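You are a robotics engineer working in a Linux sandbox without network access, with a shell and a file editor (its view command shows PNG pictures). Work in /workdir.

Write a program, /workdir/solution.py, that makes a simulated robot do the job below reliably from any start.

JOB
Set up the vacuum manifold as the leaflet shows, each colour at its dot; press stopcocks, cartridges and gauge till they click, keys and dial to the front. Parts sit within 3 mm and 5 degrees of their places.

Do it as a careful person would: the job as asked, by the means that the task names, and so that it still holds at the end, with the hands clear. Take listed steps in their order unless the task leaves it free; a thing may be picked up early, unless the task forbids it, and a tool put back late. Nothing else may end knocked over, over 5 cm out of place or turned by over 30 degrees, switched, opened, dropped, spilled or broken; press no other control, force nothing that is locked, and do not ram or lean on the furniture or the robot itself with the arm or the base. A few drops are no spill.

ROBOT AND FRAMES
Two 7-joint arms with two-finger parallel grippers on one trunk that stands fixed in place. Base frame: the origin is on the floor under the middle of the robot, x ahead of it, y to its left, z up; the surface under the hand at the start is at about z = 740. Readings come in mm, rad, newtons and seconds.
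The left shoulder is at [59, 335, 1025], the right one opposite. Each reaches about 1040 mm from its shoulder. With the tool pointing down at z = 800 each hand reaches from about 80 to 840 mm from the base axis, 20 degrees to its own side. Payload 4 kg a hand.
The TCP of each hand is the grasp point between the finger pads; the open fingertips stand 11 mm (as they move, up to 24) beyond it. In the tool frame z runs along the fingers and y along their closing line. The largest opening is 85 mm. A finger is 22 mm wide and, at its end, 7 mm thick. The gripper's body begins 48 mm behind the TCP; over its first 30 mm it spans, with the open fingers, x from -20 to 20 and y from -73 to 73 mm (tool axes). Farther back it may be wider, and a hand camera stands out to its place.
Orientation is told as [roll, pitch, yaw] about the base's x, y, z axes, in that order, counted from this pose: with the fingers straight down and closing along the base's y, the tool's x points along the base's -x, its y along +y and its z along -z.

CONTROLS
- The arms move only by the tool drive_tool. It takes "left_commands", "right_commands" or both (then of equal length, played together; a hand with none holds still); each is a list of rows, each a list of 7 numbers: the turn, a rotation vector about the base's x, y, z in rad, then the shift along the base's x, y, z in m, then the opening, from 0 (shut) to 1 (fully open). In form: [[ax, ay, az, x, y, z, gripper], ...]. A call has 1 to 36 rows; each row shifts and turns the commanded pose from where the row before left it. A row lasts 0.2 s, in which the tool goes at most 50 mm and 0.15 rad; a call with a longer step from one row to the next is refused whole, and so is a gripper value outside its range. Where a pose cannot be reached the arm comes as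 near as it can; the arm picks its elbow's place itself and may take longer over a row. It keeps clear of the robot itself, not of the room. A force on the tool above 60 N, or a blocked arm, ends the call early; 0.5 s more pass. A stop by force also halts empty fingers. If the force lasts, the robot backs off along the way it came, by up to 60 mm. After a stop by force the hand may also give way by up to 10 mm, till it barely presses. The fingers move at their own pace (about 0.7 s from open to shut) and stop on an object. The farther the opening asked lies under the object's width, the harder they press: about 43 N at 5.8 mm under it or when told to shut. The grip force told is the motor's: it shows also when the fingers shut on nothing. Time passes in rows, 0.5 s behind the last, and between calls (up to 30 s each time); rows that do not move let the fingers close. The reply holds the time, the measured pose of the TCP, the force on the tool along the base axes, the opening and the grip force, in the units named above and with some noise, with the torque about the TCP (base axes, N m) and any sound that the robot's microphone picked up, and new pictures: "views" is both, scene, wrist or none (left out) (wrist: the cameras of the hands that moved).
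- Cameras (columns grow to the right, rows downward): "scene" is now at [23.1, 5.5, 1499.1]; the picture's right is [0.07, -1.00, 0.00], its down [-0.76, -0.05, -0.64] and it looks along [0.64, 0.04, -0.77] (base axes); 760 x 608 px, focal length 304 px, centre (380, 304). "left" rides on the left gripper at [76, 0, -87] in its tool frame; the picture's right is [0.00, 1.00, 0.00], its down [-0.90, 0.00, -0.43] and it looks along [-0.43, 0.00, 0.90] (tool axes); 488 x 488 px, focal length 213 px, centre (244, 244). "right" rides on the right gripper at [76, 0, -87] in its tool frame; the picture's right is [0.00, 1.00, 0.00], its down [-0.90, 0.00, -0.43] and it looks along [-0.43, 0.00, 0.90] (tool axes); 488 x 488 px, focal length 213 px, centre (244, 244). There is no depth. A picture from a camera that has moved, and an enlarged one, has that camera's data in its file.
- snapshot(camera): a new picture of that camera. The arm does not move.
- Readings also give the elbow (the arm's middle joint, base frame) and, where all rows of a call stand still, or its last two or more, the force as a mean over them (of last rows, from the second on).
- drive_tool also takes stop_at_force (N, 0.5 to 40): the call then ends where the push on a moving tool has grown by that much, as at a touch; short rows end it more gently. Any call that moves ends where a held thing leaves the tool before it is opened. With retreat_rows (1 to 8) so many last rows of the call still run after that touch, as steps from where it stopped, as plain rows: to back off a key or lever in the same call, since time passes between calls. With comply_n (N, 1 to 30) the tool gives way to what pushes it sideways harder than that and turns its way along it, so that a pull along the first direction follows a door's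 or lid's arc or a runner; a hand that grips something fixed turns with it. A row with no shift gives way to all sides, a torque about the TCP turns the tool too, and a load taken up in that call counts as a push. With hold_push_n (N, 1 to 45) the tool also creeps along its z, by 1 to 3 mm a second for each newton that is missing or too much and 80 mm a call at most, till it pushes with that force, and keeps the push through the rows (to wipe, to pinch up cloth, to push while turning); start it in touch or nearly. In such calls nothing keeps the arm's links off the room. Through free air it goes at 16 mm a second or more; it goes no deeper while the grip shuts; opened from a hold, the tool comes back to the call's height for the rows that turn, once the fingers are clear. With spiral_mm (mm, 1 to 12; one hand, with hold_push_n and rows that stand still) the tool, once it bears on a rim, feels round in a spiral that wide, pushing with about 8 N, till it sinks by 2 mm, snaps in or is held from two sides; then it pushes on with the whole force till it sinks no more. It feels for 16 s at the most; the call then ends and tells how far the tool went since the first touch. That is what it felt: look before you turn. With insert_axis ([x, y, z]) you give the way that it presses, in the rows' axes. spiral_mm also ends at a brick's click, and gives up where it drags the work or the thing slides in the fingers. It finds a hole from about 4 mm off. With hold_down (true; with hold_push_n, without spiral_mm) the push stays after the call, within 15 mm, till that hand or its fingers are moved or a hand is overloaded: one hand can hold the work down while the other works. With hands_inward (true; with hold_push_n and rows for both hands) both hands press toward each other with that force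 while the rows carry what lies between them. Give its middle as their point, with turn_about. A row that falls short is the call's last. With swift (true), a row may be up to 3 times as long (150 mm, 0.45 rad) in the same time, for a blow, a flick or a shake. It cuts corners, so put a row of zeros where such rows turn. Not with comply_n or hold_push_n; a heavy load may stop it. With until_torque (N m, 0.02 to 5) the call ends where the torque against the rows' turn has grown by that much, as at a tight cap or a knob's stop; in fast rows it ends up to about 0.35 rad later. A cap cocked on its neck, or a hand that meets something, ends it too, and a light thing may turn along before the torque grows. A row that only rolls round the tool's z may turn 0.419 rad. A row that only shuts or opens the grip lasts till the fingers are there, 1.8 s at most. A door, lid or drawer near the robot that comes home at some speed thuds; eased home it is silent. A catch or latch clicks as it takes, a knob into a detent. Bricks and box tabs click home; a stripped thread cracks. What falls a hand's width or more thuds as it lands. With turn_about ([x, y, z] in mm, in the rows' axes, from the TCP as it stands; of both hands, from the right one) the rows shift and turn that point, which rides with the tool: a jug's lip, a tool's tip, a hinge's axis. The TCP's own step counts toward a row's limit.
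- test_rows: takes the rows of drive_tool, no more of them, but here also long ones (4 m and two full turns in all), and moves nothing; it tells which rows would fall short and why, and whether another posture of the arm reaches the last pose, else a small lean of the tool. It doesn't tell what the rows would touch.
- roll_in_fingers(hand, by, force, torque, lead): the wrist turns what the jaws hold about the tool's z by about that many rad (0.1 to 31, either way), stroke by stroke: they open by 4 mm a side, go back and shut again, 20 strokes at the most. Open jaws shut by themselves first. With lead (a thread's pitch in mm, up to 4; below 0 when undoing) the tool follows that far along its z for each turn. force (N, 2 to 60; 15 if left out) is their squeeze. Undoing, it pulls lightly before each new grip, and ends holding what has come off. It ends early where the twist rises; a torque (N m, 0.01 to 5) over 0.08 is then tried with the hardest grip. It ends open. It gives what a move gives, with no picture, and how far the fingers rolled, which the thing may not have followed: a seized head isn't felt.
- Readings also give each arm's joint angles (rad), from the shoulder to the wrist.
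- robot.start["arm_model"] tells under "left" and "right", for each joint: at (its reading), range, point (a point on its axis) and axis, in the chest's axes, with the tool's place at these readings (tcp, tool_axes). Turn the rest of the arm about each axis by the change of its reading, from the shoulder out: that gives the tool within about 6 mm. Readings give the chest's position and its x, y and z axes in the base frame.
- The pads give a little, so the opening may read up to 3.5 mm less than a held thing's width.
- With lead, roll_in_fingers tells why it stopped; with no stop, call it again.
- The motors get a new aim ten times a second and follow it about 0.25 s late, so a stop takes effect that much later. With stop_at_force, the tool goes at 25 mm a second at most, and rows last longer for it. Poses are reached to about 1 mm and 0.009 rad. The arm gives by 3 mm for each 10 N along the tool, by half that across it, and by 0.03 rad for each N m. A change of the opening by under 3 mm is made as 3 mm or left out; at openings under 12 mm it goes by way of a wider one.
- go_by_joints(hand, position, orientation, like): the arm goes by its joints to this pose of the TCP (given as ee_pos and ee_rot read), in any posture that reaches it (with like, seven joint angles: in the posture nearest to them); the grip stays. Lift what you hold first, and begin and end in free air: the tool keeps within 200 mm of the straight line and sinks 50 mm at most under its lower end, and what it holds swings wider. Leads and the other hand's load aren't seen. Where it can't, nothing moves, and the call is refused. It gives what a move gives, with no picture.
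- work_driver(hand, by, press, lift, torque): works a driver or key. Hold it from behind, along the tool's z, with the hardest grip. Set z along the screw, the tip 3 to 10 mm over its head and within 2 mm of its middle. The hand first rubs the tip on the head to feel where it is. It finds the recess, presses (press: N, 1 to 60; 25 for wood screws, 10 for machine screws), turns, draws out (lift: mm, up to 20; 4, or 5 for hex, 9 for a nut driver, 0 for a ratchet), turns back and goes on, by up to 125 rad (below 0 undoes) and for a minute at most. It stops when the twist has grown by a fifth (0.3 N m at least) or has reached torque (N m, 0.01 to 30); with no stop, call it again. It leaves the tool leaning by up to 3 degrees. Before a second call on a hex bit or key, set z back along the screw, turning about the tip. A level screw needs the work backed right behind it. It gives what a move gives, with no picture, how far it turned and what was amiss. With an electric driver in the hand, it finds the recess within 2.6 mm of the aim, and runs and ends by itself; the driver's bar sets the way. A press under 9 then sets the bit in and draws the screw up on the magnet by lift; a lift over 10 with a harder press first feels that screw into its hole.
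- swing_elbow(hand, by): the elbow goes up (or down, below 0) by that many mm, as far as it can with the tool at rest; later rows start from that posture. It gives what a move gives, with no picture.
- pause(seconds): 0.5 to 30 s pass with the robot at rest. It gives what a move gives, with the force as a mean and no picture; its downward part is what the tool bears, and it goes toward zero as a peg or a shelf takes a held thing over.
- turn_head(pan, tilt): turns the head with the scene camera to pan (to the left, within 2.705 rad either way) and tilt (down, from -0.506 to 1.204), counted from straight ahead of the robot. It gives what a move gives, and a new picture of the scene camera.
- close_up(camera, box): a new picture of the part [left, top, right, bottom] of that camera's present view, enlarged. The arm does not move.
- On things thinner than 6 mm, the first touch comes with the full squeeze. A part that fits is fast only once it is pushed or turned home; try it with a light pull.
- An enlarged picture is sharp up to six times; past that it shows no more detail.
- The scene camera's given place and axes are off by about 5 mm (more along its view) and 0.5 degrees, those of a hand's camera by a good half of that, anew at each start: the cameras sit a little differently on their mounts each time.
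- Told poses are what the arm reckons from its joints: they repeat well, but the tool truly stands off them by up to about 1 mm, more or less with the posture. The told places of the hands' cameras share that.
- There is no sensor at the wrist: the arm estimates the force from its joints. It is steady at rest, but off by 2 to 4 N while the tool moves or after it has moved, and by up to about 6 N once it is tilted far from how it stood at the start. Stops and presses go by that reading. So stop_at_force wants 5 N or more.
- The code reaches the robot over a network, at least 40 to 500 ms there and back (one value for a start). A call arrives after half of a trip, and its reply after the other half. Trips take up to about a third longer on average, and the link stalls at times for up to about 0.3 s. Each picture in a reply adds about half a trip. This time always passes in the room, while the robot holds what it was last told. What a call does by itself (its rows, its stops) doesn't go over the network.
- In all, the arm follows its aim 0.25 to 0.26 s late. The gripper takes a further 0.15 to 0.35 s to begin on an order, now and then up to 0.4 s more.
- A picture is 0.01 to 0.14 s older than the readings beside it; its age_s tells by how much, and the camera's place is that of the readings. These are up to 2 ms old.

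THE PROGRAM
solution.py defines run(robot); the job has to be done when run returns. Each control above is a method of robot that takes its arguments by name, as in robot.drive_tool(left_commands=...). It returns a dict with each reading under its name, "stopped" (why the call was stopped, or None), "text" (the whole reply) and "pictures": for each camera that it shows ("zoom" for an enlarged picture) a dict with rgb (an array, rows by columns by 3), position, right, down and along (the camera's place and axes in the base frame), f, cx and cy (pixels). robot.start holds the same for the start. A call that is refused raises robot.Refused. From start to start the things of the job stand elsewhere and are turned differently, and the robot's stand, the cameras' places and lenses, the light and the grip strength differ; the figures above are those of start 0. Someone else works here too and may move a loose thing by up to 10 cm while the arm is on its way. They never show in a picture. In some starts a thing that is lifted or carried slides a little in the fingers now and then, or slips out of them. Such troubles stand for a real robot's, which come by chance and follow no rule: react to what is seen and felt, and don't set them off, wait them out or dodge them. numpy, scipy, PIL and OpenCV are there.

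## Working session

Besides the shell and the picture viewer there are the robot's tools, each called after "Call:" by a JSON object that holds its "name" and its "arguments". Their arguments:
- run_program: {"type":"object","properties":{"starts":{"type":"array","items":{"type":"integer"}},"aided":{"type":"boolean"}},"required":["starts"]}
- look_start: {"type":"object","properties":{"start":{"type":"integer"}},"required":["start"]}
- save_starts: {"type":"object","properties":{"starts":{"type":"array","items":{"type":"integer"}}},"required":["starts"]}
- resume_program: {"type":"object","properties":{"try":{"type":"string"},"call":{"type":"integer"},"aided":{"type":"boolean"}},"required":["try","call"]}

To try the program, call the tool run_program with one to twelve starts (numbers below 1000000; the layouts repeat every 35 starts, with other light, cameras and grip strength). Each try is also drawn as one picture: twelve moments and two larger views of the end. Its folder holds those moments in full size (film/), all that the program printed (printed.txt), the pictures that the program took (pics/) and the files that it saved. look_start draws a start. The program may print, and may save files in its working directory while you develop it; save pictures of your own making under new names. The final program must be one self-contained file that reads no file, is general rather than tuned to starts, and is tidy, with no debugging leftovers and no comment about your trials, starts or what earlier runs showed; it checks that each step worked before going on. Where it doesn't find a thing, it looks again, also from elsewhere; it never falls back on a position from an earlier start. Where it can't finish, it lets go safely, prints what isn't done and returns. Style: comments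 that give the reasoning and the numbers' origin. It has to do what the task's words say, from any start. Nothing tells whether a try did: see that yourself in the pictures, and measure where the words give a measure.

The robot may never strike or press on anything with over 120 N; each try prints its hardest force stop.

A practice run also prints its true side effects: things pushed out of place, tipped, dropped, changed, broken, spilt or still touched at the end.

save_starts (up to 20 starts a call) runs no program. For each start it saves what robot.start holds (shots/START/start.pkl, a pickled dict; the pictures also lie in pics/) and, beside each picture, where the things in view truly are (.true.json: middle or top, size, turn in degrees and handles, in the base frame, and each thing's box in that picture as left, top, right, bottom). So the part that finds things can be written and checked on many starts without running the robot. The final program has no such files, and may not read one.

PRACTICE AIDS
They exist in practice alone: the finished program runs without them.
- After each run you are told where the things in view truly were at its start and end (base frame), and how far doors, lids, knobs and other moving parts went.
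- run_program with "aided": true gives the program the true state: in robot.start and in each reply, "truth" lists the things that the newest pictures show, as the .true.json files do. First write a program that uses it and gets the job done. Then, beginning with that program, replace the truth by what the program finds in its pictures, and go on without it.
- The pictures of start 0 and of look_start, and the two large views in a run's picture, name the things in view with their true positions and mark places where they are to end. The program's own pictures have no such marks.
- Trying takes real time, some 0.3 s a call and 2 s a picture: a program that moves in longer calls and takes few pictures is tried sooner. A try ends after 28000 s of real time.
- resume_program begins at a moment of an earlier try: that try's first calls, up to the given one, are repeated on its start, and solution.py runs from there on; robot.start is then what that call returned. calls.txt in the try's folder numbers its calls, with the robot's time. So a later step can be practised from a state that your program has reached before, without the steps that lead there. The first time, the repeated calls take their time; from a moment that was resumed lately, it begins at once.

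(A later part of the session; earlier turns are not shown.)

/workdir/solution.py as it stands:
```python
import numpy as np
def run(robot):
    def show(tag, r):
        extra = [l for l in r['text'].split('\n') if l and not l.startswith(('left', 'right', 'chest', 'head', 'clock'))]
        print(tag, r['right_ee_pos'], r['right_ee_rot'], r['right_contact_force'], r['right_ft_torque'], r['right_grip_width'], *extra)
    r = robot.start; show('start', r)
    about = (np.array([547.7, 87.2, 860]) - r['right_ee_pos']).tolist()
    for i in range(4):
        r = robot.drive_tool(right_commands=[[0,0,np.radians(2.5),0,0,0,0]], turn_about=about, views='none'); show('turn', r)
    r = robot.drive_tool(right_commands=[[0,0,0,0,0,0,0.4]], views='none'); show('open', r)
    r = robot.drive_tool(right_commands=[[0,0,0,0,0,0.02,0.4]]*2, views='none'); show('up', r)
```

```bash
cd /workdir && ls -la . src dev && wc -l src/*.py && cat dev/build.sh && cat src/a_geometry.py src/b_models.py
```

```text
.:
total 36
drwxr-xr-x  8 agent agent 4096 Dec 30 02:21 .
drwxr-xr-x 22 root  root  4096 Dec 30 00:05 ..
drwxr-xr-x  2 agent agent 4096 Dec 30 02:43 dev
drwxr-xr-x  2 agent agent 4096 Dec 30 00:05 pics
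drwxr-xr-x 28 agent agent 4096 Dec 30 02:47 runs
drwxr-xr-x 22 agent agent 4096 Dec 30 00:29 shots
-rw-r--r--  1 agent agent  761 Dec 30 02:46 solution.py
drwxr-xr-x  2 agent agent 4096 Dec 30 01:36 src
drwxr-xr-x  3 agent agent 4096 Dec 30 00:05 start0

dev:
total 116
drwxr-xr-x 2 agent agent 4096 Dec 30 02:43 .
drwxr-xr-x 8 agent agent 4096 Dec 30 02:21 ..
-rwxr-xr-x 1 agent agent  190 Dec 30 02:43 at.sh
-rw-r--r-- 1 agent agent 2473 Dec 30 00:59 base0.py
-rw-r--r-- 1 agent agent 1631 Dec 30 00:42 base1.py
-rw-r--r-- 1 agent agent 1931 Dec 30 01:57 bench.py
-rwxr-xr-x 1 agent agent  174 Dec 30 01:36 build.sh
-rw-r--r-- 1 agent agent  832 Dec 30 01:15 data.py
-rw-r--r-- 1 agent agent 4617 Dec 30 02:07 debug.py
-rw-r--r-- 1 agent agent 1366 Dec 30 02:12 dimfit.py
-rw-r--r-- 1 agent agent 4329 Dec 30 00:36 dims.py
-rw-r--r-- 1 agent agent 2852 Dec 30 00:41 dims2.py
-rw-r--r-- 1 agent agent 5815 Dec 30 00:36 eng0.py
-rw-r--r-- 1 agent agent 1185 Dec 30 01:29 gaugepos.py
-rw-r--r-- 1 agent agent 1017 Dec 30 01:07 layouts.py
-rwxr-xr-x 1 agent agent  322 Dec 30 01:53 lg.sh
-rw-r--r-- 1 agent agent 2062 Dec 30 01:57 lib.py
-rw-r--r-- 1 agent agent  946 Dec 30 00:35 meas.py
-rw-r--r-- 1 agent agent  884 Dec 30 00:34 mont.py
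-rw-r--r-- 1 agent agent  340 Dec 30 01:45 ov.py
-rw-r--r-- 1 agent agent 2316 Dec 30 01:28 rackdims.py
-rw-r--r-- 1 agent agent  562 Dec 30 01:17 t1.py
-rw-r--r-- 1 agent agent 2473 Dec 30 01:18 t2.py
-rw-r--r-- 1 agent agent 1233 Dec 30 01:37 t3.py
-rw-r--r-- 1 agent agent  803 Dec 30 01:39 t4.py
-rw-r--r-- 1 agent agent 1975 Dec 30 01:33 tplan.py

src:
total 92
drwxr-xr-x 2 agent agent  4096 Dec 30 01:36 .
drwxr-xr-x 8 agent agent  4096 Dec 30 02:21 ..
-rw-r--r-- 1 agent agent  8150 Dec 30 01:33 a_geometry.py
-rw-r--r-- 1 agent agent  6732 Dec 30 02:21 b_models.py
-rw-r--r-- 1 agent agent 16537 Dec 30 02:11 c_vision.py
-rw-r--r-- 1 agent agent  7967 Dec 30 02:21 d_plan.py
-rw-r--r-- 1 agent agent  6414 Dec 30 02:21 e_hand.py
-rw-r--r-- 1 agent agent 15083 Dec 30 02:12 f_room.py
-rw-r--r-- 1 agent agent 14193 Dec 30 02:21 g_job.py
  216 src/a_geometry.py
  164 src/b_models.py
  303 src/c_vision.py
  157 src/d_plan.py
  143 src/e_hand.py
  288 src/f_room.py
  293 src/g_job.py
 1564 total
#!/bin/bash
# usage: build.sh [extra files appended]
cd /workdir; cat src/*.py "$@" > solution.py; python3 -m py_compile solution.py && wc -l solution.py; rm -rf __pycache__
import itertools
from collections import namedtuple
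from functools import lru_cache

import cv2
import numpy as np
from scipy.optimize import linear_sum_assignment
from scipy.spatial.transform import Rotation

# ------------------------------------------------------------------ geometry
# Lengths are in mm; a pose is a 4 x 4 matrix, or a stack of them.

X, Y, Z = np.eye(3)
rad = np.radians


def pose(shift=(0, 0, 0), turn=(0, 0, 0)):
    """The pose with this origin and this rotation vector."""
    shift, turn = np.broadcast_arrays(np.asarray(shift, float), np.asarray(turn, float))
    out = np.zeros(shift.shape[:-1] + (4, 4))
    rotation = Rotation.from_rotvec(turn.reshape(-1, 3).copy()).as_matrix()
    out[..., :3, :3] = rotation.reshape(shift.shape + (3,))
    out[..., :3, 3] = shift
    out[..., 3, 3] = 1
    return out


def spin(angle, axis=Z):
    return pose(turn=np.multiply.outer(angle, axis))


def origin(at):
    return at[..., :3, 3]


def rotvec(at):
    return Rotation.from_matrix(at[..., :3, :3]).as_rotvec()


def heading(at):
    return np.arctan2(at[..., 1, 0], at[..., 0, 0])


def attitude(at):
    """The pose's rotation alone."""
    return pose(-origin(at)) @ at


def tilt(at):
    return np.arccos(np.clip(at[..., 2, 2], -1, 1))


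def carry(at, points):
    return np.asarray(points, float) @ at[..., :3, :3].swapaxes(-1, -2) + (
        origin(at) if at.ndim == 2 else origin(at)[..., None, :])


def raised(at, height):
    return pose(np.multiply.outer(height, Z)) @ at


def norm(v):
    return np.linalg.norm(v, axis=-1)


def unit(v):
    return v / np.maximum(norm(v), 1e-12)[..., None]


def dot(a, b):
    return (a * b).sum(-1)


def wrapped(angle):
    return (angle + np.pi) % (2 * np.pi) - np.pi


def circle(count):
    return np.arange(count) * 2 * np.pi / count


inv = np.linalg.inv

# Paints as they look on a level surface once the table is balanced to its own value.
PAINTS = {
    'table': (150, 140, 115), 'red': (180, 45, 40), 'yellow': (195, 155, 25),
    'green': (50, 125, 70), 'blue': (45, 80, 150), 'black': (38, 38, 38),
    'white': (205, 203, 195), 'slate': (62, 66, 72), 'grey': (120, 132, 130),
    'glass': (120, 142, 146), 'frost': (135, 138, 128), 'brass': (150, 110, 25),
    'hole': (70, 70, 68), 'hand': (45, 44, 42), 'any': (128, 128, 128)}
PAINT = {name: i for i, name in enumerate(PAINTS)}
RGB = np.array(list(PAINTS.values()), float)


class Shape:
    """A union of boxes and cylinders (along their own z), each with a paint."""

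    def __init__(self, at, half, round_, paint):
        self.at, self.half, self.round, self.paint = at, half, round_, paint

    def __add__(self, other):
        return Shape(*(np.concatenate(pair) for pair in zip(self.fields(), other.fields())))

    def __getitem__(self, which):
        return Shape(*(field[which] for field in self.fields()))

    def fields(self):
        return self.at, self.half, self.round, self.paint

    def moved(self, by):
        return Shape(by @ self.at, self.half, self.round, self.paint)

    def corners(self):
        """For each solid 32 points whose hull it fills."""
        a = np.arange(0.5, 32) * np.pi / 8
        drum = np.c_[np.cos(a), np.sin(a), np.repeat((-1, 1), 16)]
        unit_solids = np.where(self.round[:, None, None], drum, np.sign(drum))
        return carry(self.at, unit_solids * self.half[:, None])

    def distance(self, points):
        """Signed distance of each solid (rows) from each point (columns)."""
        q = abs((points - origin(self.at)[:, None]) @ self.at[:, :3, :3])
        radial = np.hypot(q[self.round, :, 0], q[self.round, :, 1])
        q[self.round, :, 0], q[self.round, :, 1] = radial, -np.inf
        q -= self.half[:, None]
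        return norm(np.maximum(q, 0)) + np.minimum(q.max(-1), 0)

    def cast(self, eye, rays):
        """Depth, paint and expected colour of what each ray meets first."""
        axes = self.at[:, :3, :3]
        start = (eye - origin(self.at))[:, None] @ axes
        way = rays @ axes + 1e-12
        a, b = (-self.half[:, None] - start) / way, (self.half[:, None] - start) / way
        enter, leave = np.minimum(a, b), np.maximum(a, b)
        s, w = start[self.round, :, :2], way[self.round, :, :2]
        middle = -dot(s, w) / dot(w, w)
        chord = middle ** 2 - (dot(s, s) - self.half[self.round, :1] ** 2) / dot(w, w)
        root = np.sqrt(np.maximum(chord, 0))
        enter[self.round, :, :2] = np.where(chord > 0, middle - root, np.inf)[..., None]
        leave[self.round, :, :2] = (middle + root)[..., None]
        depth = enter.max(-1)
        depth[(depth > leave.min(-1)) | (depth < 0)] = np.inf
        glass = self.paint == PAINT['glass']
        opaque = np.where(glass[:, None], np.inf, depth)
        ray, first = np.arange(len(rays)), opaque.argmin(0)
        hit = np.isfinite(opaque[first, ray])
        face = enter[first, ray].argmax(-1)
        # The light comes from above: upright faces are about 30 % darker.
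        level = abs(axes[first, 2, face]) * (~self.round[first] | (face == 2))
        colour = np.where(hit[:, None], RGB[self.paint[first]] * (0.7 + 0.3 * level)[:, None],
                          RGB[PAINT['table']])
        # Each pane lets about two thirds of what is behind it through.
        panes = (depth[glass] < opaque[first, ray]).sum(0)
        colour += (1 - 0.67 ** panes)[:, None] * (RGB[PAINT['glass']] - colour)
        paint = np.where(hit, self.paint[first], np.where(panes, PAINT['glass'], PAINT['table']))
        return np.where(hit, opaque[first, ray], depth.min(0)), paint, colour

    def outline(self, eye, step):
        """Points about `step` apart on all edges and silhouettes, and their directions."""
        points, ways = [], []
        for at, half, round_, _ in zip(*self.fields()):
            lines = []
            if round_:
                count = int(np.clip(2 * np.pi * half[0] / step, 16, 90))
                a = circle(count)
                for z in (1, -1) if half[2] > 0.3 else (1,):
                    points.append(carry(at, np.c_[np.cos(a), np.sin(a), z + 0 * a] * half))
                    ways.append(np.c_[-np.sin(a), np.cos(a), 0 * a] @ at[:3, :3].T)
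                ex, ey, _ = (eye - origin(at)) @ at[:3, :3]
                wide = np.arccos(min(1, half[0] / max(np.hypot(ex, ey), 1e-9)))
                for a in np.arctan2(ey, ex) + np.array([wide, -wide]):
                    lines.append((np.array([np.cos(a), np.sin(a), 0]), 2))
            else:
                for axis, a, b in itertools.product(range(3), (1, -1), (1, -1)):
                    lines.append((np.roll([0, a, b], axis), axis))
            for middle, axis in lines:
                count = int(min(2 * half[axis] / step, 60))
                along = np.linspace(-1, 1, 2 * count + 1)[1::2] * max(half[axis] - 1, 0)
                points.append(carry(at, middle * half + np.outer(along, np.eye(3)[axis])))
                ways.append(np.tile(at[:3, axis], (count, 1)))
        return np.vstack(points), np.vstack(ways)

    def skin(self, step):
        """Points about `step` apart all over the surface."""
        points = []
        for at, half, round_, _ in zip(*self.fields()):
            ticks = [np.linspace(-1, 1, int(np.ceil(2 * h / step)) + 1) for h in half]
            q = np.stack(np.meshgrid(*ticks), -1).reshape(-1, 3)
            q = q[abs(q).max(1) == 1]
            if round_:
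                q[:, :2] = unit(q[:, :2]) * abs(q[:, :2]).max(1, keepdims=True)
            points.append(carry(at, q * half))
        return np.vstack(points)


def box(xs, ys, zs, paint, round_=False):
    span = np.array([xs, ys, zs], float)
    return Shape(pose(span.mean(1))[None], np.ptp(span, axis=1)[None] / 2,
                 np.array([round_]), np.array([PAINT[paint]]))


def rod(radius, zs, paint, x=0, y=0):
    return box((x - radius, x + radius), (y - radius, y + radius), zs, paint, round_=True)


def disc(radius, z, paint, x=0, y=0):
    return rod(radius, (z - 0.1, z + 0.05), paint, x, y)


def both(half):
    return -half, half


def union(shapes):
    return sum(shapes, box((0, 0), (0, 0), (0, 0), 'any')[:0])


# -------------------------------------------------------------------- things
# All sizes were measured on the parts. Each part has its origin under its middle (or at its
# tip), z up, and its front (dots, key, dial) toward -y.

TABLE_Z = 740
COLOURS = ('red', 'yellow', 'green', 'blue', 'black')     # the leaflet's order, from the left
STATION = {colour: -88.2 + 34 * i for i, colour in enumerate(COLOURS)}
GAUGE_STATION = 90
RACK_TOP = 15.5
SLOTS = {'stopcock': -100.2 + 42 * np.arange(5), 'gauge': [111.8],
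         'cartridge': -84.0 + 42 * np.arange(5)}
# How far a part goes into its seat: the height at which a miss stops it.
ENTRY = {'vial': 18, 'chamber': 7, 'plate': 5, 'stopcock': 7, 'gauge': 8.5, 'cartridge': 7}
PUSH_FITS = ('stopcock', 'gauge', 'cartridge')
ROUND = ('vial', 'cartridge')
LEAFLET_LEAN = rad(25)


def base_shape():
    shapes = [box(both(135), both(55), (0, 14), 'slate'),
              box(both(107.5), both(23.5), (14, 21), 'black'),
              box((-104.3, 66), both(15), (21, 39), 'white'),
              box((135, 155), (16, 24), (3, 11), 'any')]
    for colour, x in STATION.items():
        shapes += [disc(9.2, 39, 'hole', x), disc(7.9, 14.3, 'white', x, -42),
                   disc(6, 14.4, colour, x, -42)]
    return union(shapes)


def chamber_shape():
    # The rim shows about three times as strongly as a wall, so it counts as two more panes.
    return union(wall for zs in ((0, 70), (69.8, 70), (69.8, 70)) for side in (1, -1) for wall in (
        box(both(113), (24 * side, 29 * side), zs, 'glass'),
        box((108 * side, 113 * side), both(24), zs, 'glass')))


def plate_shape():
    shapes = [box(both(113), both(29), (5, 17), 'white'), box(both(107), both(23), (0, 5), 'any'),
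              rod(8.6, (17, 28), 'brass', GAUGE_STATION), disc(6, 28, 'any', GAUGE_STATION)]
    for colour, x in STATION.items():
        shapes += [rod(6.5, (17, 26), colour, x), disc(4.5, 26, 'any', x),
                   disc(4.8, 17.2, colour, x, -20.6)]
    return union(shapes)


def vial_shape(colour):
    # The thick round glass scatters what is behind it, so it looks frosted.
    return union([rod(9, (0, 27.9), 'frost'), rod(9.1, (27.9, 45.7), colour), rod(9, (45.7, 52), 'frost')])


def stopcock_shape(colour):
    return union([rod(2.9, (0, 7), 'any'), rod(6.8, (7, 23), 'white'),
                  rod(6.8, (23, 31.9), colour), disc(4.5, 31.9, 'any'),
                  box(both(2), (-16.7, -9.9), (9.3, 24.8), colour),
                  box(both(2), (-9.9, -6), (13.2, 19.8), 'any')])


def cartridge_shape(colour):
    return union([rod(2.9, (0, 7), 'any'), rod(8, (7, 23), 'white'), rod(8, (23, 37.5), 'frost'),
                  rod(8.1, (37.5, 53.5), colour), rod(8.1, (53.5, 59.5), 'frost'),
                  rod(10.3, (59.5, 62.5), colour), disc(6, 62.5, 'frost')])


def gauge_shape():
    facing_front = pose((0, 0, 43.2), (np.pi / 2, 0, 0))
    case = rod(22, both(8), 'black') + disc(20, 8, 'white')
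    return union([rod(4.8, (0, 8.5), 'any'), rod(8.2, (8.5, 18), 'brass'),
                  rod(3.7, (18, 22), 'any'), case.moved(facing_front)])


def rack_shape(length):
    return box(both(length / 2), both(24.6), (0, RACK_TOP), 'grey')


def leaflet_shape():
    # An A3 board that leans back; only its white margin is of one colour.
    margin = [box(both(211), (0, 3), (0, 10), 'white')] + [
        box((202 * side, 211 * side), (0, 3), (10, 120), 'white') for side in (1, -1)]
    print_ = box(both(202), (0, 3), (10, 120), 'any') + box(both(211), (0, 3), (120, 298), 'any')
    return union(margin + [print_]).moved(spin(-LEAFLET_LEAN, X))


def finger_reach(width):
    """How far the fingertips stand beyond the TCP: they swing on 57.5 mm links."""
    return np.sqrt(57.5 ** 2 - (width / 2 - 5.5) ** 2) - 33


def fingers_shape(width):
    tip, gap = finger_reach(width), width / 2
    return union(part for side in (1, -1) for part in (
        box(both(11), (side * gap, side * (gap + 7.5)), (tip - 38, tip), 'hand'),
        box(both(7), (side * (gap + 7.5), side * (gap + 14)), (tip - 45, tip - 6.5), 'hand')))


def wrist_shape(width):
    """The hand behind the fingers: knuckles, links, body, plug, camera, wrist."""
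    tip, gap = finger_reach(width), width / 2
    knuckles = [box(both(19.5), (side * gap, side * (gap + 34)), (-60, tip - 40), 'hand')
                for side in (1, -1)]
    return union(knuckles + [
        box(both(20), both(73), (-90, tip - 62), 'hand'), rod(38, (-130, -78), 'hand'),
        box((-56, -30), both(22), (-128, -79), 'hand'), box((62, 102), both(17), (-122, -92), 'hand'),
        box((0, 100), both(46), (-190, -130), 'hand'), rod(47, (-350, -130), 'hand')])


class Thing:
    """Something in the room. While it is not `found`, `at` is where it was last."""

    def __init__(self, kind, shape, colour=None, at=None):
        self.kind, self.shape, self.colour = kind, shape, colour
        self.name = f'{colour} {kind}' if colour else kind
        self.found, self.at = at is not None, np.eye(4) if at is None else at
        self.host = None        # what it stands in, if it is not loose
        self.home = None        # the rack's slot that it came from

    @property
    def known(self):
        return self.found and (self.host is None or self.host.known)

    @property
    def placed(self):
        return self.shape.moved(self.at)

    @property
    def middle(self):
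        corners = self.shape.corners().reshape(-1, 3)
        return carry(self.at, (corners.min(0) + corners.max(0)) / 2)

    @property
    def size(self):
        return np.ptp(self.shape.corners().reshape(-1, 3), axis=0).max()

    @property
    def root(self):
        return self.host.root if self.host else self

    def rests_on(self, other):
        return self is other or (self.host is not None and self.host.rests_on(other))


class Seat:
    """A place for a part: a pose in a host's frame, or on the table if there is no host.
    `turns` is the number of equally good ways round."""

    def __init__(self, host, local, turns=1, clicks=False):
        self.host, self.local, self.turns, self.clicks = host, local, turns, clicks

    @property
    def at(self):
        return self.host.at @ self.local if self.host else self.local

    @property
    def frame(self):
        """What the seat is measured by: its host, unless that is small or of glass."""
        return self.host.host if self.host and self.host.kind in ('chamber', 'stopcock') else self.host

    @property
    def poses(self):
        return self.at @ spin(circle(self.turns))

    def nearest(self, at):
        """The way round that is closest to this pose."""
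        return min(self.poses, key=lambda goal: norm(rotvec(inv(goal) @ at)))
```

```bash
cd /workdir && cat src/c_vision.py
```

```text
# -------------------------------------------------------------------- vision
# Things are first found by their colours (search), then measured by their edges (fit).

def evidence_table():
    """How much a pixel's label speaks for (+1) or against (-1) the paint expected there."""
    table = 2 * np.eye(len(PAINT)) - 1
    for paint, label, worth in (
            ('brass', 'yellow', 1), ('blue', 'slate', -0.5), ('frost', 'glass', 1),
            ('frost', 'grey', 0.5), ('frost', 'white', 0), ('frost', 'table', -0.5),
            ('glass', 'grey', 0.5), ('glass', 'white', 0), ('white', 'glass', 0.5),
            ('white', 'grey', 0.2), ('grey', 'glass', 0.5), ('grey', 'slate', 0.5),
            ('black', 'slate', 0.7), ('black', 'grey', -0.5), ('slate', 'black', 0.7),
            ('slate', 'grey', 0.4), ('slate', 'glass', 0), ('hand', 'black', 1),
            ('hand', 'slate', 1), ('hole', 'black', 1), ('hole', 'slate', 1)):
        table[PAINT[paint], PAINT[label]] = worth
    table[PAINT['any']] = table[:, PAINT['any']] = 0
    return table.astype(np.float32)


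EVIDENCE = evidence_table()


def classify(rgb):
    """Labels each pixel. Ratios of channels are used, since shade leaves them alone."""
    r, g, b = np.moveaxis(np.log(cv2.GaussianBlur(rgb, (0, 0), 0.8) + 8), -1, 0)
    redder, bluer = r - g, b - g
    hue = np.degrees(np.arctan2(bluer + 0.04, redder))
    vivid = np.hypot(redder, bluer + 0.04) > 0.33      # the table has 0.16, the paints 0.7 up
    cool = bluer - redder + 0.25                       # table 0, glass 0.1, racks 0.25, blue 0.7 up
    light = np.exp(g) - 8
    rules = (('red', vivid & (abs(hue) < 45)), ('yellow', vivid & (abs(hue + 80) <= 35)),
             ('green', vivid & (abs(hue + 150) < 35)), ('blue', (cool > 0.58) & (hue > 90)),
             ('table', (cool < 0.055) & (light > 50)), ('black', light < 50),
             ('slate', light < 88), ('white', light > 168), ('glass', cool < 0.18))
    return np.select([rule for _, rule in rules], [PAINT[name] for name, _ in rules],
                     PAINT['grey']).astype(np.uint8)


class Camera:
    """What is known of a camera beyond its told place: its mount's error and colour cast."""

    def __init__(self, shift, turn):
        self.doubt = np.diag([shift] * 3 + [rad(turn)] * 3)
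        self.mount = np.eye(4)
        self.gain = np.ones(3)


class View:
    """One picture. `blind` is the part of the robot that may stand in it."""

    def __init__(self, picture, camera, blind):
        self.camera, self.blind = camera, blind
        self.raw = cv2.GaussianBlur(np.asarray(picture['rgb'], np.float32), (0, 0), 0.8)
        self.size = np.array(self.raw.shape[1::-1])
        axes = np.array([picture['right'], picture['down'], picture['along']]).T
        self.told = pose(picture['position'], Rotation.from_matrix(axes).as_rotvec())
        self.focal = float(picture['f'])
        self.centre = np.array([picture['cx'], picture['cy']], float) - 0.5
        self.rgb = self.labels = None

    @property
    def at(self):
        return self.told @ self.camera.mount

    def pixel(self, points):
        q = (points - origin(self.at)) @ self.at[:3, :3]
        return self.centre + self.focal * q[..., :2] / np.maximum(q[..., 2:], 1)

    def rays(self, pixels):
        q = (pixels - self.centre) / self.focal
        return unit(np.concatenate([q, np.ones_like(q[..., :1])], -1)) @ self.at[:3, :3].T

    def on_level(self, pixels, z):
        rays = self.rays(pixels)
        return origin(self.at) + rays * (z - self.at[2, 3]) / np.minimum(rays[..., 2:], -1e-3)

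    def inside(self, pixels):
        return ((pixels > 3) & (pixels < self.size - 4)).all(-1)

    def shows(self, thing):
        """Whether the thing is in the picture. A vial seen along its axis is all but invisible."""
        slant = np.arccos(abs(unit(thing.middle - origin(self.at)) @ thing.at[:3, 2]))
        return self.inside(self.pixel(thing.middle)) and (thing.kind != 'vial' or slant > rad(18))

    def scale(self, point):
        """Pixels per mm at this point."""
        return self.focal / max((point - origin(self.at)) @ self.at[:3, 2], 1)

    def within(self, shape, low, high):
        """The solids that may show between these two pixels."""
        q = self.pixel(shape.corners())
        return shape[((q.max(1) > low) & (q.min(1) < high)).all(-1)]

    def balance(self, scene):
        """Takes out exposure and colour cast, by the table and the white things in view."""
        q = np.stack(np.meshgrid(*np.linspace(4, self.size - 5, 36).T), -1).reshape(-1, 2)
        _, paint, expected = (scene + self.blind).cast(origin(self.at), self.rays(q))
        seen = self.raw[q[:, 1].astype(int), q[:, 0].astype(int)] + 1
        table = (paint == PAINT['table']) & in_work_area(self.on_level(q, TABLE_Z))
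        white = (paint == PAINT['white']) & (expected[:, 1] > 190)
        for known in (table, table | white):
            if known.sum() > 100:
                self.camera.gain = np.median(expected[known] / seen[known], 0)
                break
        self.rgb = self.raw * self.camera.gain.astype(np.float32)
        self.labels = classify(self.rgb)
        return self

    def unexplained(self, known):
        """The labels, with all wiped that the known solids account for."""
        labels = np.pad(self.labels[1:-1, 1:-1], 1, constant_values=PAINT['any'])
        known = self.within(known + self.blind, 0, self.size)
        for paint in np.unique(known.paint):
            cover = np.zeros_like(labels)
            for corners in known[known.paint == paint].corners():
                if ((corners - origin(self.at)) @ self.at[:3, 2]).min() > 5:
                    hull = cv2.convexHull(self.pixel(corners).astype(np.int32))
                    cv2.fillConvexPoly(cover, hull, 1)
            cover = cv2.dilate(cover, np.ones((5, 5), np.uint8)) > 0
            if paint != PAINT['hand']:
                cover &= (EVIDENCE[paint] > 0)[labels]
            labels[cover] = PAINT['any']
        return labels


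WORK_AREA = np.array([(300, -450), (960, 680)])     # the part of the table the hands can serve


def in_work_area(points):
    return ((points[..., :2] > WORK_AREA[0]) & (points[..., :2] < WORK_AREA[1])).all(-1)


def template(view, thing, at):
    """Points on what shows of the thing and on the table round it, with their paints.
    Each paint has the same say; but a part's own colour has as much as all the others, and a
    big thing's small colour marks share one."""
    shape, eye = thing.shape.moved(at), origin(view.at)
    rng = np.random.default_rng(0)
    solid = np.arange(900) % len(shape.half)
    spread = shape.half[solid] + 6 * (rng.random((900, 1)) < 0.35)
    aims = carry(shape.at[solid], (rng.uniform(-1, 1, (900, 3)) * spread)[:, None])[:, 0]
    rays = unit(aims - eye)
    depth, paint, _ = shape.cast(eye, rays)
    depth = np.where(np.isfinite(depth), depth, (TABLE_Z - eye[2]) / np.minimum(rays[:, 2], -1e-3))
    mute = [PAINT['any']] + [PAINT['table']] * (thing.host is not None)
    own, marks = PAINT.get(thing.colour), [PAINT[colour] for colour in COLOURS[:4]]
    group = np.where(np.isin(paint, marks) & (paint != own), -1, paint)
    kinds = [p for p in np.unique(group) if (group == p).sum() > 5 and p not in mute]
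    if own in kinds and len(kinds) > 1:
        kinds = [p for other in kinds if other != own for p in (own, other)]
    # The paints take turns, so that the first few points already tell a lot.
    pools = {p: itertools.cycle(np.flatnonzero(group == p)) for p in kinds}
    order = np.array([next(pools[p]) for p in itertools.islice(itertools.cycle(kinds), 140)], int)
    return (eye + rays * depth[:, None])[order] - origin(at), paint[order]


def matches(view, labels, thing, stances, places, slack=0):
    """The best of all stances (poses), each shifted to all places, as (score, pose), best first.
    A score runs from -1 to 1 and is 0 for what is hidden. A paint may show `slack` mm off its
    place. Most places are dropped after a few points."""
    paints = np.unique([*thing.shape.paint, PAINT['table']])
    reach = np.ones((2 * int(slack * view.scale(places.mean(0))) + 1,) * 2, np.uint8)
    worth = np.array([cv2.dilate(EVIDENCE[paint][labels], reach) for paint in paints])
    results = []
    for stance in stances:
        points, paint = template(view, thing, pose(places.mean(0)) @ stance)
        layer = np.searchsorted(paints, paint)
        spots, total = places + origin(stance), np.zeros(len(places))
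        for a, b in ((0, 10), (10, 26), (26, 60), (60, None)):
            keep = np.argsort(-total, kind='stable')[:max(len(total) // 6, 60) if a else None]
            spots, total = spots[keep], total[keep]
            q = np.clip(np.rint(view.pixel(spots[:, None] + points[a:b])), 0, view.size - 1).astype(int)
            total += worth[layer[a:b], q[..., 1], q[..., 0]].sum(1)
        results += zip(total / max(len(points), 1), pose(spots) @ attitude(stance))
    return sorted(results, key=lambda result: -result[0])


def search(view, labels, thing, stances, places, step):
    """The best (score, pose), for places `step` mm apart. The five best matches that differ
    are gone over again more finely."""
    leads = []
    for _, at in matches(view, labels, thing, stances, places, 0.8 * step):
        if len(leads) < 5 and all(norm(origin(at) - origin(lead)) > 15 or
                                  norm(rotvec(at @ inv(lead))) > 0.3 for lead in leads):
            leads.append(at)
    turns = spin(rad(sorted(np.arange(-6, 7, 1.5), key=abs) if thing.size > 100 else [0]))
    return max((matches(view, labels, thing, turns @ attitude(at), grid(origin(at), 2 * step, 1))[0]
                for at in leads), key=lambda result: result[0])


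def likeliest(view, labels, shape, poses):
    """The pose that accounts for the most pixels. Unlike a template, this tells a hidden key
    from one that shows."""
    q = view.pixel(carry(poses, shape.corners().reshape(-1, 3))).reshape(-1, 2)
    q = np.stack(np.meshgrid(*np.linspace(q.min(0), q.max(0), 50).T), -1).reshape(-1, 2)
    q = np.clip(q, 0, view.size - 1).astype(int)
    paints = np.array([shape.moved(at).cast(origin(view.at), view.rays(q))[1] for at in poses])
    worth = EVIDENCE[paints, labels[q[:, 1], q[:, 0]]] * (paints != PAINT['table'])
    return poses[worth.sum(1).argmax()]


def grid(centre, radius, step):
    ticks = np.arange(-(radius // step), radius // step + 1) * step
    offsets = np.stack(np.meshgrid(ticks, ticks, [0.0]), -1).reshape(-1, 3)
    offsets = offsets[np.argsort(norm(offsets), kind='stable')]     # ties go to the middle
    return centre + offsets[norm(offsets) <= radius * 1.05]


def edges(view, thing, others, span):
    """Looks for the thing's edges within `span` pixels of where they are expected.
    Gives the model's points, the normals of the planes through the eye in which they were
    seen, their worth, and the worth of all that were looked for."""
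    eye, shape, scale = origin(view.at), thing.placed, view.scale(origin(thing.at))
    points, ways = shape.outline(eye, 4 / scale)
    q = view.pixel(points)
    points, ways, q = (a[view.inside(q)] for a in (points, ways, q))
    if not len(q):
        return points, points, np.zeros(0), 0
    along = unit(view.pixel(points + 0.01 * ways) - q)
    across = along[:, ::-1] * (-1, 1)
    # An edge counts if nothing hides it and its two sides should differ in colour.
    scene = shape + view.within(others + view.blind, q.min(0) - 2, q.max(0) + 2)
    depth, paint, colour = (np.split(a, 2) for a in scene.cast(
        eye, view.rays(np.vstack([q + 1.5 * across, q - 1.5 * across]))))
    contrast = colour[0] - colour[1]
    use = ((np.minimum(*depth) > norm(points - eye) - 1 - 5 / scale) & (norm(contrast) > 10)
           & ~np.isin(paint, [PAINT['any'], PAINT['hand']]).any(0))
    # Glass bends and mirrors what is behind it: of such things only a band's edges, and a flat
    # pane's against the table, are quite as modelled.
    plain = (np.isin(paint, PAINT.get(thing.colour)).any(0)
             | np.isin(paint, [PAINT['table'], PAINT['glass']]).all(0))
    worth = np.where(plain | (thing.kind not in ('vial', 'chamber')), 1, 0.15)
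    points, q, along, across, contrast, worth = (
        a[use] for a in (points, q, along, across, contrast, worth))
    if not len(q):
        return points, points, worth, 0
    steps = np.arange(-span - 1, span + 2)
    line = q[:, None] + steps[:, None] * across[:, None]
    profile = sum(cv2.remap(view.rgb, (line + k * along[:, None]).astype(np.float32), None,
                            cv2.INTER_LINEAR, borderMode=cv2.BORDER_REPLICATE)
                  for k in (-1.2, 0, 1.2)) / 3
    slope = np.gradient(dot(profile, unit(contrast)[:, None]), axis=1)[:, 1:-1]
    before, here, after = slope[:, :-2], slope[:, 1:-1], slope[:, 2:]
    merit = np.where((here >= before) & (here >= after), np.sqrt(np.maximum(here, 0)), 0)
    pick = np.arange(len(q)), (merit * np.exp(-(steps[2:-2] / span) ** 2 / 0.72)).argmax(1)
    before, here, after = before[pick], here[pick], after[pick]
    offset = steps[2:-2][pick[1]] + np.clip(
        0.5 * (before - after) / np.minimum(before - 2 * here + after, -1e-6), -0.5, 0.5)
    seen = (merit[pick] > 0) & (here > np.maximum(1, 0.04 * norm(contrast)))
    q = q + offset[:, None] * across
    normals = unit(np.cross(view.rays(q), view.rays(q + along)))
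    return points[seen], normals[seen], worth[seen], worth.sum()


def freedom(at, slides, turns, about=None):
    """The small motions open to a thing, as columns in its own frame; each is given in the
    room's axes, as long as it is likely to be."""
    lever = np.zeros(3) if about is None else origin(at) - about
    columns = [(s, np.zeros(3)) for s in slides] + [(np.cross(w, lever), w) for w in turns]
    return (np.array(columns, float) @ at[:3, :3]).reshape(-1, 6).T


def fit(views, loose, others, cameras=(), spans=(10, 6, 4, 3)):
    """Moves the loose things ({thing: freedom}) and the cameras' mounts till the models' edges
    lie on the pictures'. Gives for each thing the share of its edges found within 1.5 pixels."""
    motions = {**loose, **{camera: camera.doubt for camera in cameras}}
    ends = np.cumsum([0] + [m.shape[1] for m in motions.values()])
    cells = {key: slice(a, b) for key, a, b in zip(motions, ends, ends[1:])}
    starts = {key: key.at if key in loose else key.mount for key in motions}
    state = np.zeros(ends[-1])
    for span in spans:
        sightings = []
        for view, thing in itertools.product(views, loose):
            rest = union([others] + [t.placed for t in loose if t is not thing])
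            points, normals, worth, sought = edges(view, thing, rest, span)
            sightings.append((view, thing, carry(inv(thing.at), points),
                              normals @ view.at[:3, :3], worth, sought))
        for _ in range(4):
            # Gauss-Newton with Cauchy weights. Neighbouring edge points err alike, so one thing
            # in one picture counts as 40 readings at the most, each good to a sixth of the span.
            stiffness, pull = np.eye(len(state)), -state
            tally = {thing: np.zeros(2) for thing in loose}
            for view, thing, points, normals, worth, sought in sightings:
                link = inv(view.at) @ thing.at
                seen = carry(link, points)
                normals = normals * (view.focal / np.maximum(seen[:, 2:], 1))
                miss, own = dot(seen, normals), normals @ link[:3, :3]
                slopes = np.zeros((len(miss), len(state)))
                slopes[:, cells[thing]] = np.c_[own, np.cross(points, own)] @ loose[thing]
                if view.camera in cells:
                    slopes[:, cells[view.camera]] = -np.c_[
                        normals, np.cross(seen, normals)] @ view.camera.doubt
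                weight = worth * 40 / max(sought, 40) / ((span / 6) ** 2 + miss ** 2)
                stiffness += slopes.T * weight @ slopes
                pull = pull - slopes.T @ (weight * miss)
                tally[thing] += worth[abs(miss) < 1.5].sum(), sought
            state = state + np.linalg.solve(stiffness, pull)
            for key, motion in motions.items():
                moved = starts[key] @ pose(*np.split(motion @ state[cells[key]], 2))
                setattr(key, 'at' if key in loose else 'mount', moved)
    return {thing: found / max(sought, 15) for thing, (found, sought) in tally.items()}
```

```bash
cd /workdir && cat src/d_plan.py src/e_hand.py
```

```text
# ------------------------------------------------------------------ planning

DOWN = spin(np.pi, Y)                       # the tool with its fingers down, closing along y
UPPER_ARM, FOREARM, WRIST_TO_TCP = 421, 314, 310        # from the robot's arm model
SLACK = 8                                   # the fingers come and go this much wider than a part


def wrist_of(tools):
    return origin(tools) - WRIST_TO_TCP * tools[..., :3, 2]


def posture(shoulder, tools):
    """For an arm with its elbow up: the wrist as seen from the shoulder, the wrist's bend, and
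    the last joint's twist, which is 0 with the camera on the outer side."""
    wrist = wrist_of(tools) - shoulder
    stretch, way = norm(wrist)[..., None], unit(wrist)
    cosine = np.clip((FOREARM ** 2 + stretch ** 2 - UPPER_ARM ** 2) / (2 * FOREARM * stretch), -1, 1)
    forearm = way * cosine - unit(Z - way * way[..., 2:]) * np.sqrt(1 - cosine ** 2)
    x, y, z = (dot(forearm, tools[..., :3, i]) for i in range(3))
    return wrist, np.arccos(np.clip(z, -1, 1)), np.arctan2(y, x)


def strain(shoulder, tools):
    """A cost that is 0 in easy postures and infinite past the limits of fine control: an arm
    all but straight, a wrist over the shoulder, near the trunk or unbent, a joint at its end."""
    wrist, bend, twist = posture(shoulder, tools)
    excess = np.maximum(0, [(value - easy) / (limit - easy) for value, easy, limit in (
        (norm(wrist), 640, 715), (norm(wrist[..., :2]), 400, 320), (wrist[..., 0], 280, 180),
        (bend, 0.7, 0.45), (bend, 1.6, 1.9), (abs(twist), rad(90), rad(145)),
        (tilt(tools @ DOWN), 0, rad(61)))])
    return np.where(excess.max(0) > 1, np.inf, 2 * (excess ** 2).sum(0))


def between(shoulder, start, end):
    """Poses on a way that swings the wrist round the shoulder, and that turns the last joint
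    the way it can go, which need not be the shorter one."""
    ends = np.array([start, end])
    wrist, _, twist = posture(shoulder, ends)
    bearing = np.arctan2(wrist[:, 1], wrist[:, 0])
    local = spin(-bearing) @ attitude(ends)
    lean = unit(np.cross(-Z, local[:, :3, 2])) * tilt(local @ DOWN)[:, None]
    yaw = heading(pose(turn=-lean) @ local)
    values = np.c_[bearing, norm(wrist[:, :2]), origin(ends)[:, 2], twist + wrapped(yaw - twist), lean]
    count = 2 + int(max(norm(origin(end) - origin(start)) / 35, abs(np.diff(values[:, 3]))[0] / 0.1,
                        norm(rotvec(inv(start) @ end)) / 0.1))
    bearing, radius, height, yaw, *lean = np.linspace(*values, count).T
    turns = spin(bearing) @ pose(turn=np.transpose(lean)) @ spin(yaw) @ spin(np.pi, X)
    spots = (shoulder + radius[:, None] * spin(bearing)[:, :3, 0] + WRIST_TO_TCP * turns[:, :3, 2])
    return pose(np.c_[spots[:, :2], height]) @ turns


def pinches(width, bearings, leans):
    """Tool poses that pinch the z axis, with the fingertips' lowest corner at height 0.
    A leaning pad is set so that the axis enters it within 2 mm of that height."""
    side = np.where(leans < 0, -1.0, 1.0)[:, None]
    aside = np.minimum(11 * np.cos(leans), 2 / np.maximum(np.tan(abs(leans)), 1e-6))[:, None]
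    corner = -11 * side * X + finger_reach(width) * Z
    tools = pose(side * aside * X) @ spin(leans, Y) @ DOWN @ pose(-corner)
    return (spin(bearings)[:, None] @ tools).reshape(-1, 4, 4)


Grip = namedtuple('Grip', 'spot width bearings cost')
ACROSS, ALONG, ANY_WAY = rad([0, 180]), rad([90, 270]), circle(24)
# `spot` is where the fingertips end, in the part's frame: as deep as leaves them clear of its seat.
GRIPS = {
    'vial': [Grip((0, 0, 28), 18, ANY_WAY, 0), Grip((0, 0, 38), 18, ANY_WAY, 1)],
    'chamber': [Grip((x, 0, 45), 58, ACROSS, abs(x) / 15) for x in (0, -20, 20, -40, 40)],
    'plate': [Grip((x, 0, 6.8), 58, ACROSS, abs(x) / 15) for x in (0, -20, 20, -40, 40)] + [
        Grip((STATION['blue'], 0, 18.8), 13, ANY_WAY, 4)],
    'stopcock': [Grip((0, 0, 12), 13.6, ALONG, 0), Grip((0, -4.95, 12), 23.5, ACROSS, 1)],
    'gauge': [Grip((0, 0, 32), 16, ACROSS, 0), Grip((0, 0, 33), 44, ALONG, 1)],
    'cartridge': [Grip((0, 0, 50), 20.6, ANY_WAY, 0)]}
LEANS = rad(np.arange(-52.5, 53, 7.5))


@lru_cache
def upright_grasps(kind):
    """Tool poses in the part's frame, with their widths and costs."""
    groups = [(pose(grip.spot) @ pinches(grip.width, grip.bearings, LEANS), grip)
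              for grip in GRIPS[kind]]
    return (np.concatenate([tools for tools, _ in groups]),
            np.concatenate([[grip.width] * len(tools) for tools, grip in groups]),
            np.concatenate([[grip.cost] * len(tools) for tools, grip in groups]))


def grasps(thing):
    return upright_grasps(thing.kind)


@lru_cache
def hand_skin(*widths):
    """Points on the fingers and on the rest of the hand, at all these openings."""
    return (np.vstack([fingers_shape(width).skin(4) for width in widths]),
            wrist_shape(max(widths)).skin(13))


class Heights:
    """Maps of how high things stand, each grown sideways by a margin. A hand that is above them
    can also come and go straight down and up."""

    MARGINS = (2, 4, 8, 15, 25)
    CORNER, SIZE = np.array([100, -700]), np.array([1100, 1600])

    def __init__(self, shape, leaflet):
        self.to_leaflet = inv(leaflet.at)
        self.maps = {m: np.full(self.SIZE[::-1], TABLE_Z, np.float32) for m in self.MARGINS}
        for corners in sorted(shape.corners(), key=lambda c: c[:, 2].max()):
            hull = cv2.convexHull(np.rint((corners[:, :2] - self.CORNER) * 16).astype(np.int32))
            for margin, heights in self.maps.items():
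                cv2.fillConvexPoly(heights, hull, corners[:, 2].max(), shift=4)
                cv2.polylines(heights, [hull], True, corners[:, 2].max(), 2 * margin - 1, shift=4)

    def lift(self, points, margin):
        """How far these points have to rise to be above everything."""
        cell = np.clip(np.rint(points[..., :2] - self.CORNER), 0, self.SIZE - 1).astype(int)
        # The leaflet's slope is carried on sideways, 80 mm farther back, to fence off the wall
        # and what stands along it.
        x, y, _ = np.moveaxis(carry(self.to_leaflet, points), -1, 0)
        slope = TABLE_Z + (y + margin + 5 - 80 * (abs(x) > 216 + margin)) / np.tan(LEAFLET_LEAN)
        ground = np.maximum(self.maps[margin][cell[..., 1], cell[..., 0]], slope)
        return (ground - points[..., 2]).max(-1)

    def crowding(self, tool, width):
        """A cost for how close the hand comes to other things while it shuts or opens."""
        fingers, wrist = (carry(tool, skin) for skin in hand_skin(width, width + SLACK))
        for near, far, cost in zip(self.MARGINS, self.MARGINS[1:], (np.inf, 3, 1.2, 0.4)):
            if self.lift(fingers, near) > -1.2 or self.lift(wrist, far) > -5:
                return cost
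        return 0


Plan = namedtuple('Plan', 'cost hand grasp width goal')


def best_plan(hand, heights, start, goals, options, penalty=0):
    """The cheapest grasp and goal to take a part from `start` (None if it is in the hand).
    Crowding is slow to work out, so it is added in the order of the other costs."""
    tools, widths, costs = options
    total = costs + strain(hand.shoulder, goals[:, None] @ tools) + np.reshape(penalty, (-1, 1))
    if start is not None:
        total += strain(hand.shoulder, start @ tools)
    best, known = Plan(np.inf, hand, None, None, None), {}
    for g, t in zip(*np.unravel_index(np.argsort(total, axis=None), total.shape)):
        cost = total[g, t]
        if cost >= best.cost:
            break
        for at in (start, goals[g]):
            if at is not None and cost < best.cost:
                tool = at @ tools[t]
                key = (tool.round(2) + 0.0).tobytes()
                if key not in known:
                    known[key] = heights.crowding(tool, widths[t])
                cost += known[key]
        if cost < best.cost:
            best = Plan(cost, hand, tools[t], widths[t], g)
    return best

# --------------------------------------------------------------------- hands

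class Trouble(Exception):
    """A step did not work. The room's model is left so that it can be tried again."""


class Link:
    """Calls the robot, and keeps its latest readings and the clicks that it has heard."""

    def __init__(self, robot):
        self.robot, self.readings, self.clicks = robot, dict(robot.start), 0

    def __call__(self, control, **arguments):
        try:
            reply = getattr(self.robot, control)(**arguments)
        except self.robot.Refused as refusal:
            raise Trouble(f'{control} was refused: {refusal}') from refusal
        self.readings.update(reply)
        self.clicks += any(line.startswith('heard') and ('snap' in line or 'click' in line)
                           for line in reply['text'].splitlines())
        return reply


class Hand:
    FULL_WIDTH = 85
    GIVE = 0.7          # mm that the arm yields for each newton, as measured pressing down

    def __init__(self, link, side):
        self.link, self.side = link, side
        self.sign = 1 if side == 'left' else -1
        self.shoulder = np.array([59, 335 * self.sign, 1025])
        self.camera = Camera(shift=3, turn=0.35)
        self.lens = View(link.readings['pictures'][side], self.camera, None)
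        self.eye = inv(self.at) @ self.lens.told
        self.opening = self.FULL_WIDTH
        # The thing held, its pose in the tool's frame, the opening that it was taken with, and
        # how far off that pose it seemed to the camera then.
        self.load = self.hold = self.load_width = self.seeming = None
        # Out of the other hand's way, out of the head's view, and short of the side wall.
        spot, yaw = ((380, 560, 1000), 215) if side == 'left' else ((420, -330, 1000), 180)
        self.rest = pose(spot, rad(yaw) * Z) @ DOWN

    def reading(self, name):
        return np.array(self.link.readings[f'{self.side}_{name}'], float)

    @property
    def at(self):
        turn = Rotation.from_euler('xyz', self.reading('ee_rot')).as_rotvec()
        return pose(self.reading('ee_pos'), turn) @ DOWN

    @property
    def width(self):
        return float(self.reading('grip_width'))

    @property
    def force(self):
        return self.reading('contact_force')

    @property
    def shape(self):
        return fingers_shape(self.width) + wrist_shape(self.width)

    def rows(self, poses, step=45):
        """Rows that lead through these poses, by at most `step` mm and 0.14 rad a row."""
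        rows = []
        for a, b in zip(poses, poses[1:]):
            turn, shift = rotvec(b @ inv(a)), origin(b) - origin(a)
            count = int(max(norm(shift) / step, norm(turn) / 0.14)) + 1
            rows += [[*(turn / count), *(shift / count / 1000), self.opening / self.FULL_WIDTH]] * count
        return rows

    def drive(self, rows, **options):
        """Plays the rows; tells why they were cut short, if they were."""
        stopped = None
        while rows and not stopped:
            commands = {f'{self.side}_commands': np.array(rows[:36]).tolist()}
            stopped = self.link('drive_tool', views='none', **commands, **options)['stopped']
            rows = rows[36:]
        if self.load:
            self.load.at = self.at @ self.hold
            if self.width < self.load_width / 3 or 'left the tool' in (stopped or ''):
                thing, self.load = self.load, None
                thing.found = False
                raise Trouble(f'the {thing.name} slipped out of the fingers')
        return stopped

    def take(self, thing):
        self.load, self.hold, self.load_width = thing, inv(self.at) @ thing.at, self.width
        thing.host = None

    def shift(self, by, step=45, **options):
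        return self.drive(self.rows([np.eye(4), pose(by)], step), **options)

    def settle(self, goal, tries=3):
        """Closes in on a pose nearby. The motors' aims come in steps of 1 mm and 0.5 degrees,
        so half of that is as near as it is sure to get."""
        for _ in range(tries):
            miss = origin(goal) - origin(self.at)
            if max(*abs(miss[:2]), abs(miss[2]) / 2) < 0.55 and norm(rotvec(goal @ inv(self.at))) < 0.01:
                return
            if self.drive(self.rows([self.at, goal], 20)):
                raise Trouble(f'the {self.side} hand was stopped')
        if norm(origin(goal) - origin(self.at)) > 2.5:
            raise Trouble(f'the {self.side} hand does not get there')

    def grip(self, opening):
        self.opening = min(opening, self.FULL_WIDTH)
        self.shift((0, 0, 0))

    def unload(self, free):
        """Backs off till the push is gone; `free` is the force read before the touch."""
        for _ in range(4):
            push = self.force - free
            if push[2] < 3:
                return
            self.shift(push * self.GIVE * (0.4, 0.4, 0.9), 8)

    def unwind(self):
        """The last joint starts near one end of its range; this brings it to the middle."""
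        spot = np.maximum(origin(self.at), (-np.inf, -np.inf, 1000))
        bearing = np.arctan2(*(spot - self.shoulder)[1::-1])
        self.link('go_by_joints', hand=self.side, position=spot.tolist(),
                  orientation=[0, 0, float(wrapped(bearing + np.pi))],
                  like=[float(-self.sign * bearing), 0.5, 0, 1.5, 0, 1.2, 0])

    def raise_elbow(self):
        """The elbow drifts sideways as the hand turns; the planning counts on it being up."""
        way = unit(wrist_of(self.at) - self.shoulder)
        elbow = self.reading('elbow') - self.shoulder
        if abs(unit(elbow - way * (elbow @ way)) @ unit(np.cross(way, Z))) > np.sin(rad(20)):
            self.link('swing_elbow', hand=self.side, by=150)

    def picture(self, points=None):
        """The whole view, or the square that holds these points, enlarged up to three times."""
        if points is None:
            return self.link('snapshot', camera=self.side)['pictures'][self.side]
        self.lens.told = self.at @ self.eye
        q, full = self.lens.pixel(points), self.lens.size.min()
        side = int(np.clip(np.ptp(q, axis=0).max(), full / 3, full))
        corner = np.clip((q.min(0) + q.max(0) - side) / 2, 0, full - side).astype(int)
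        frame = [*corner.tolist(), *(corner + side).tolist()]
        return self.link('close_up', camera=self.side, box=frame)['pictures']['zoom']
```

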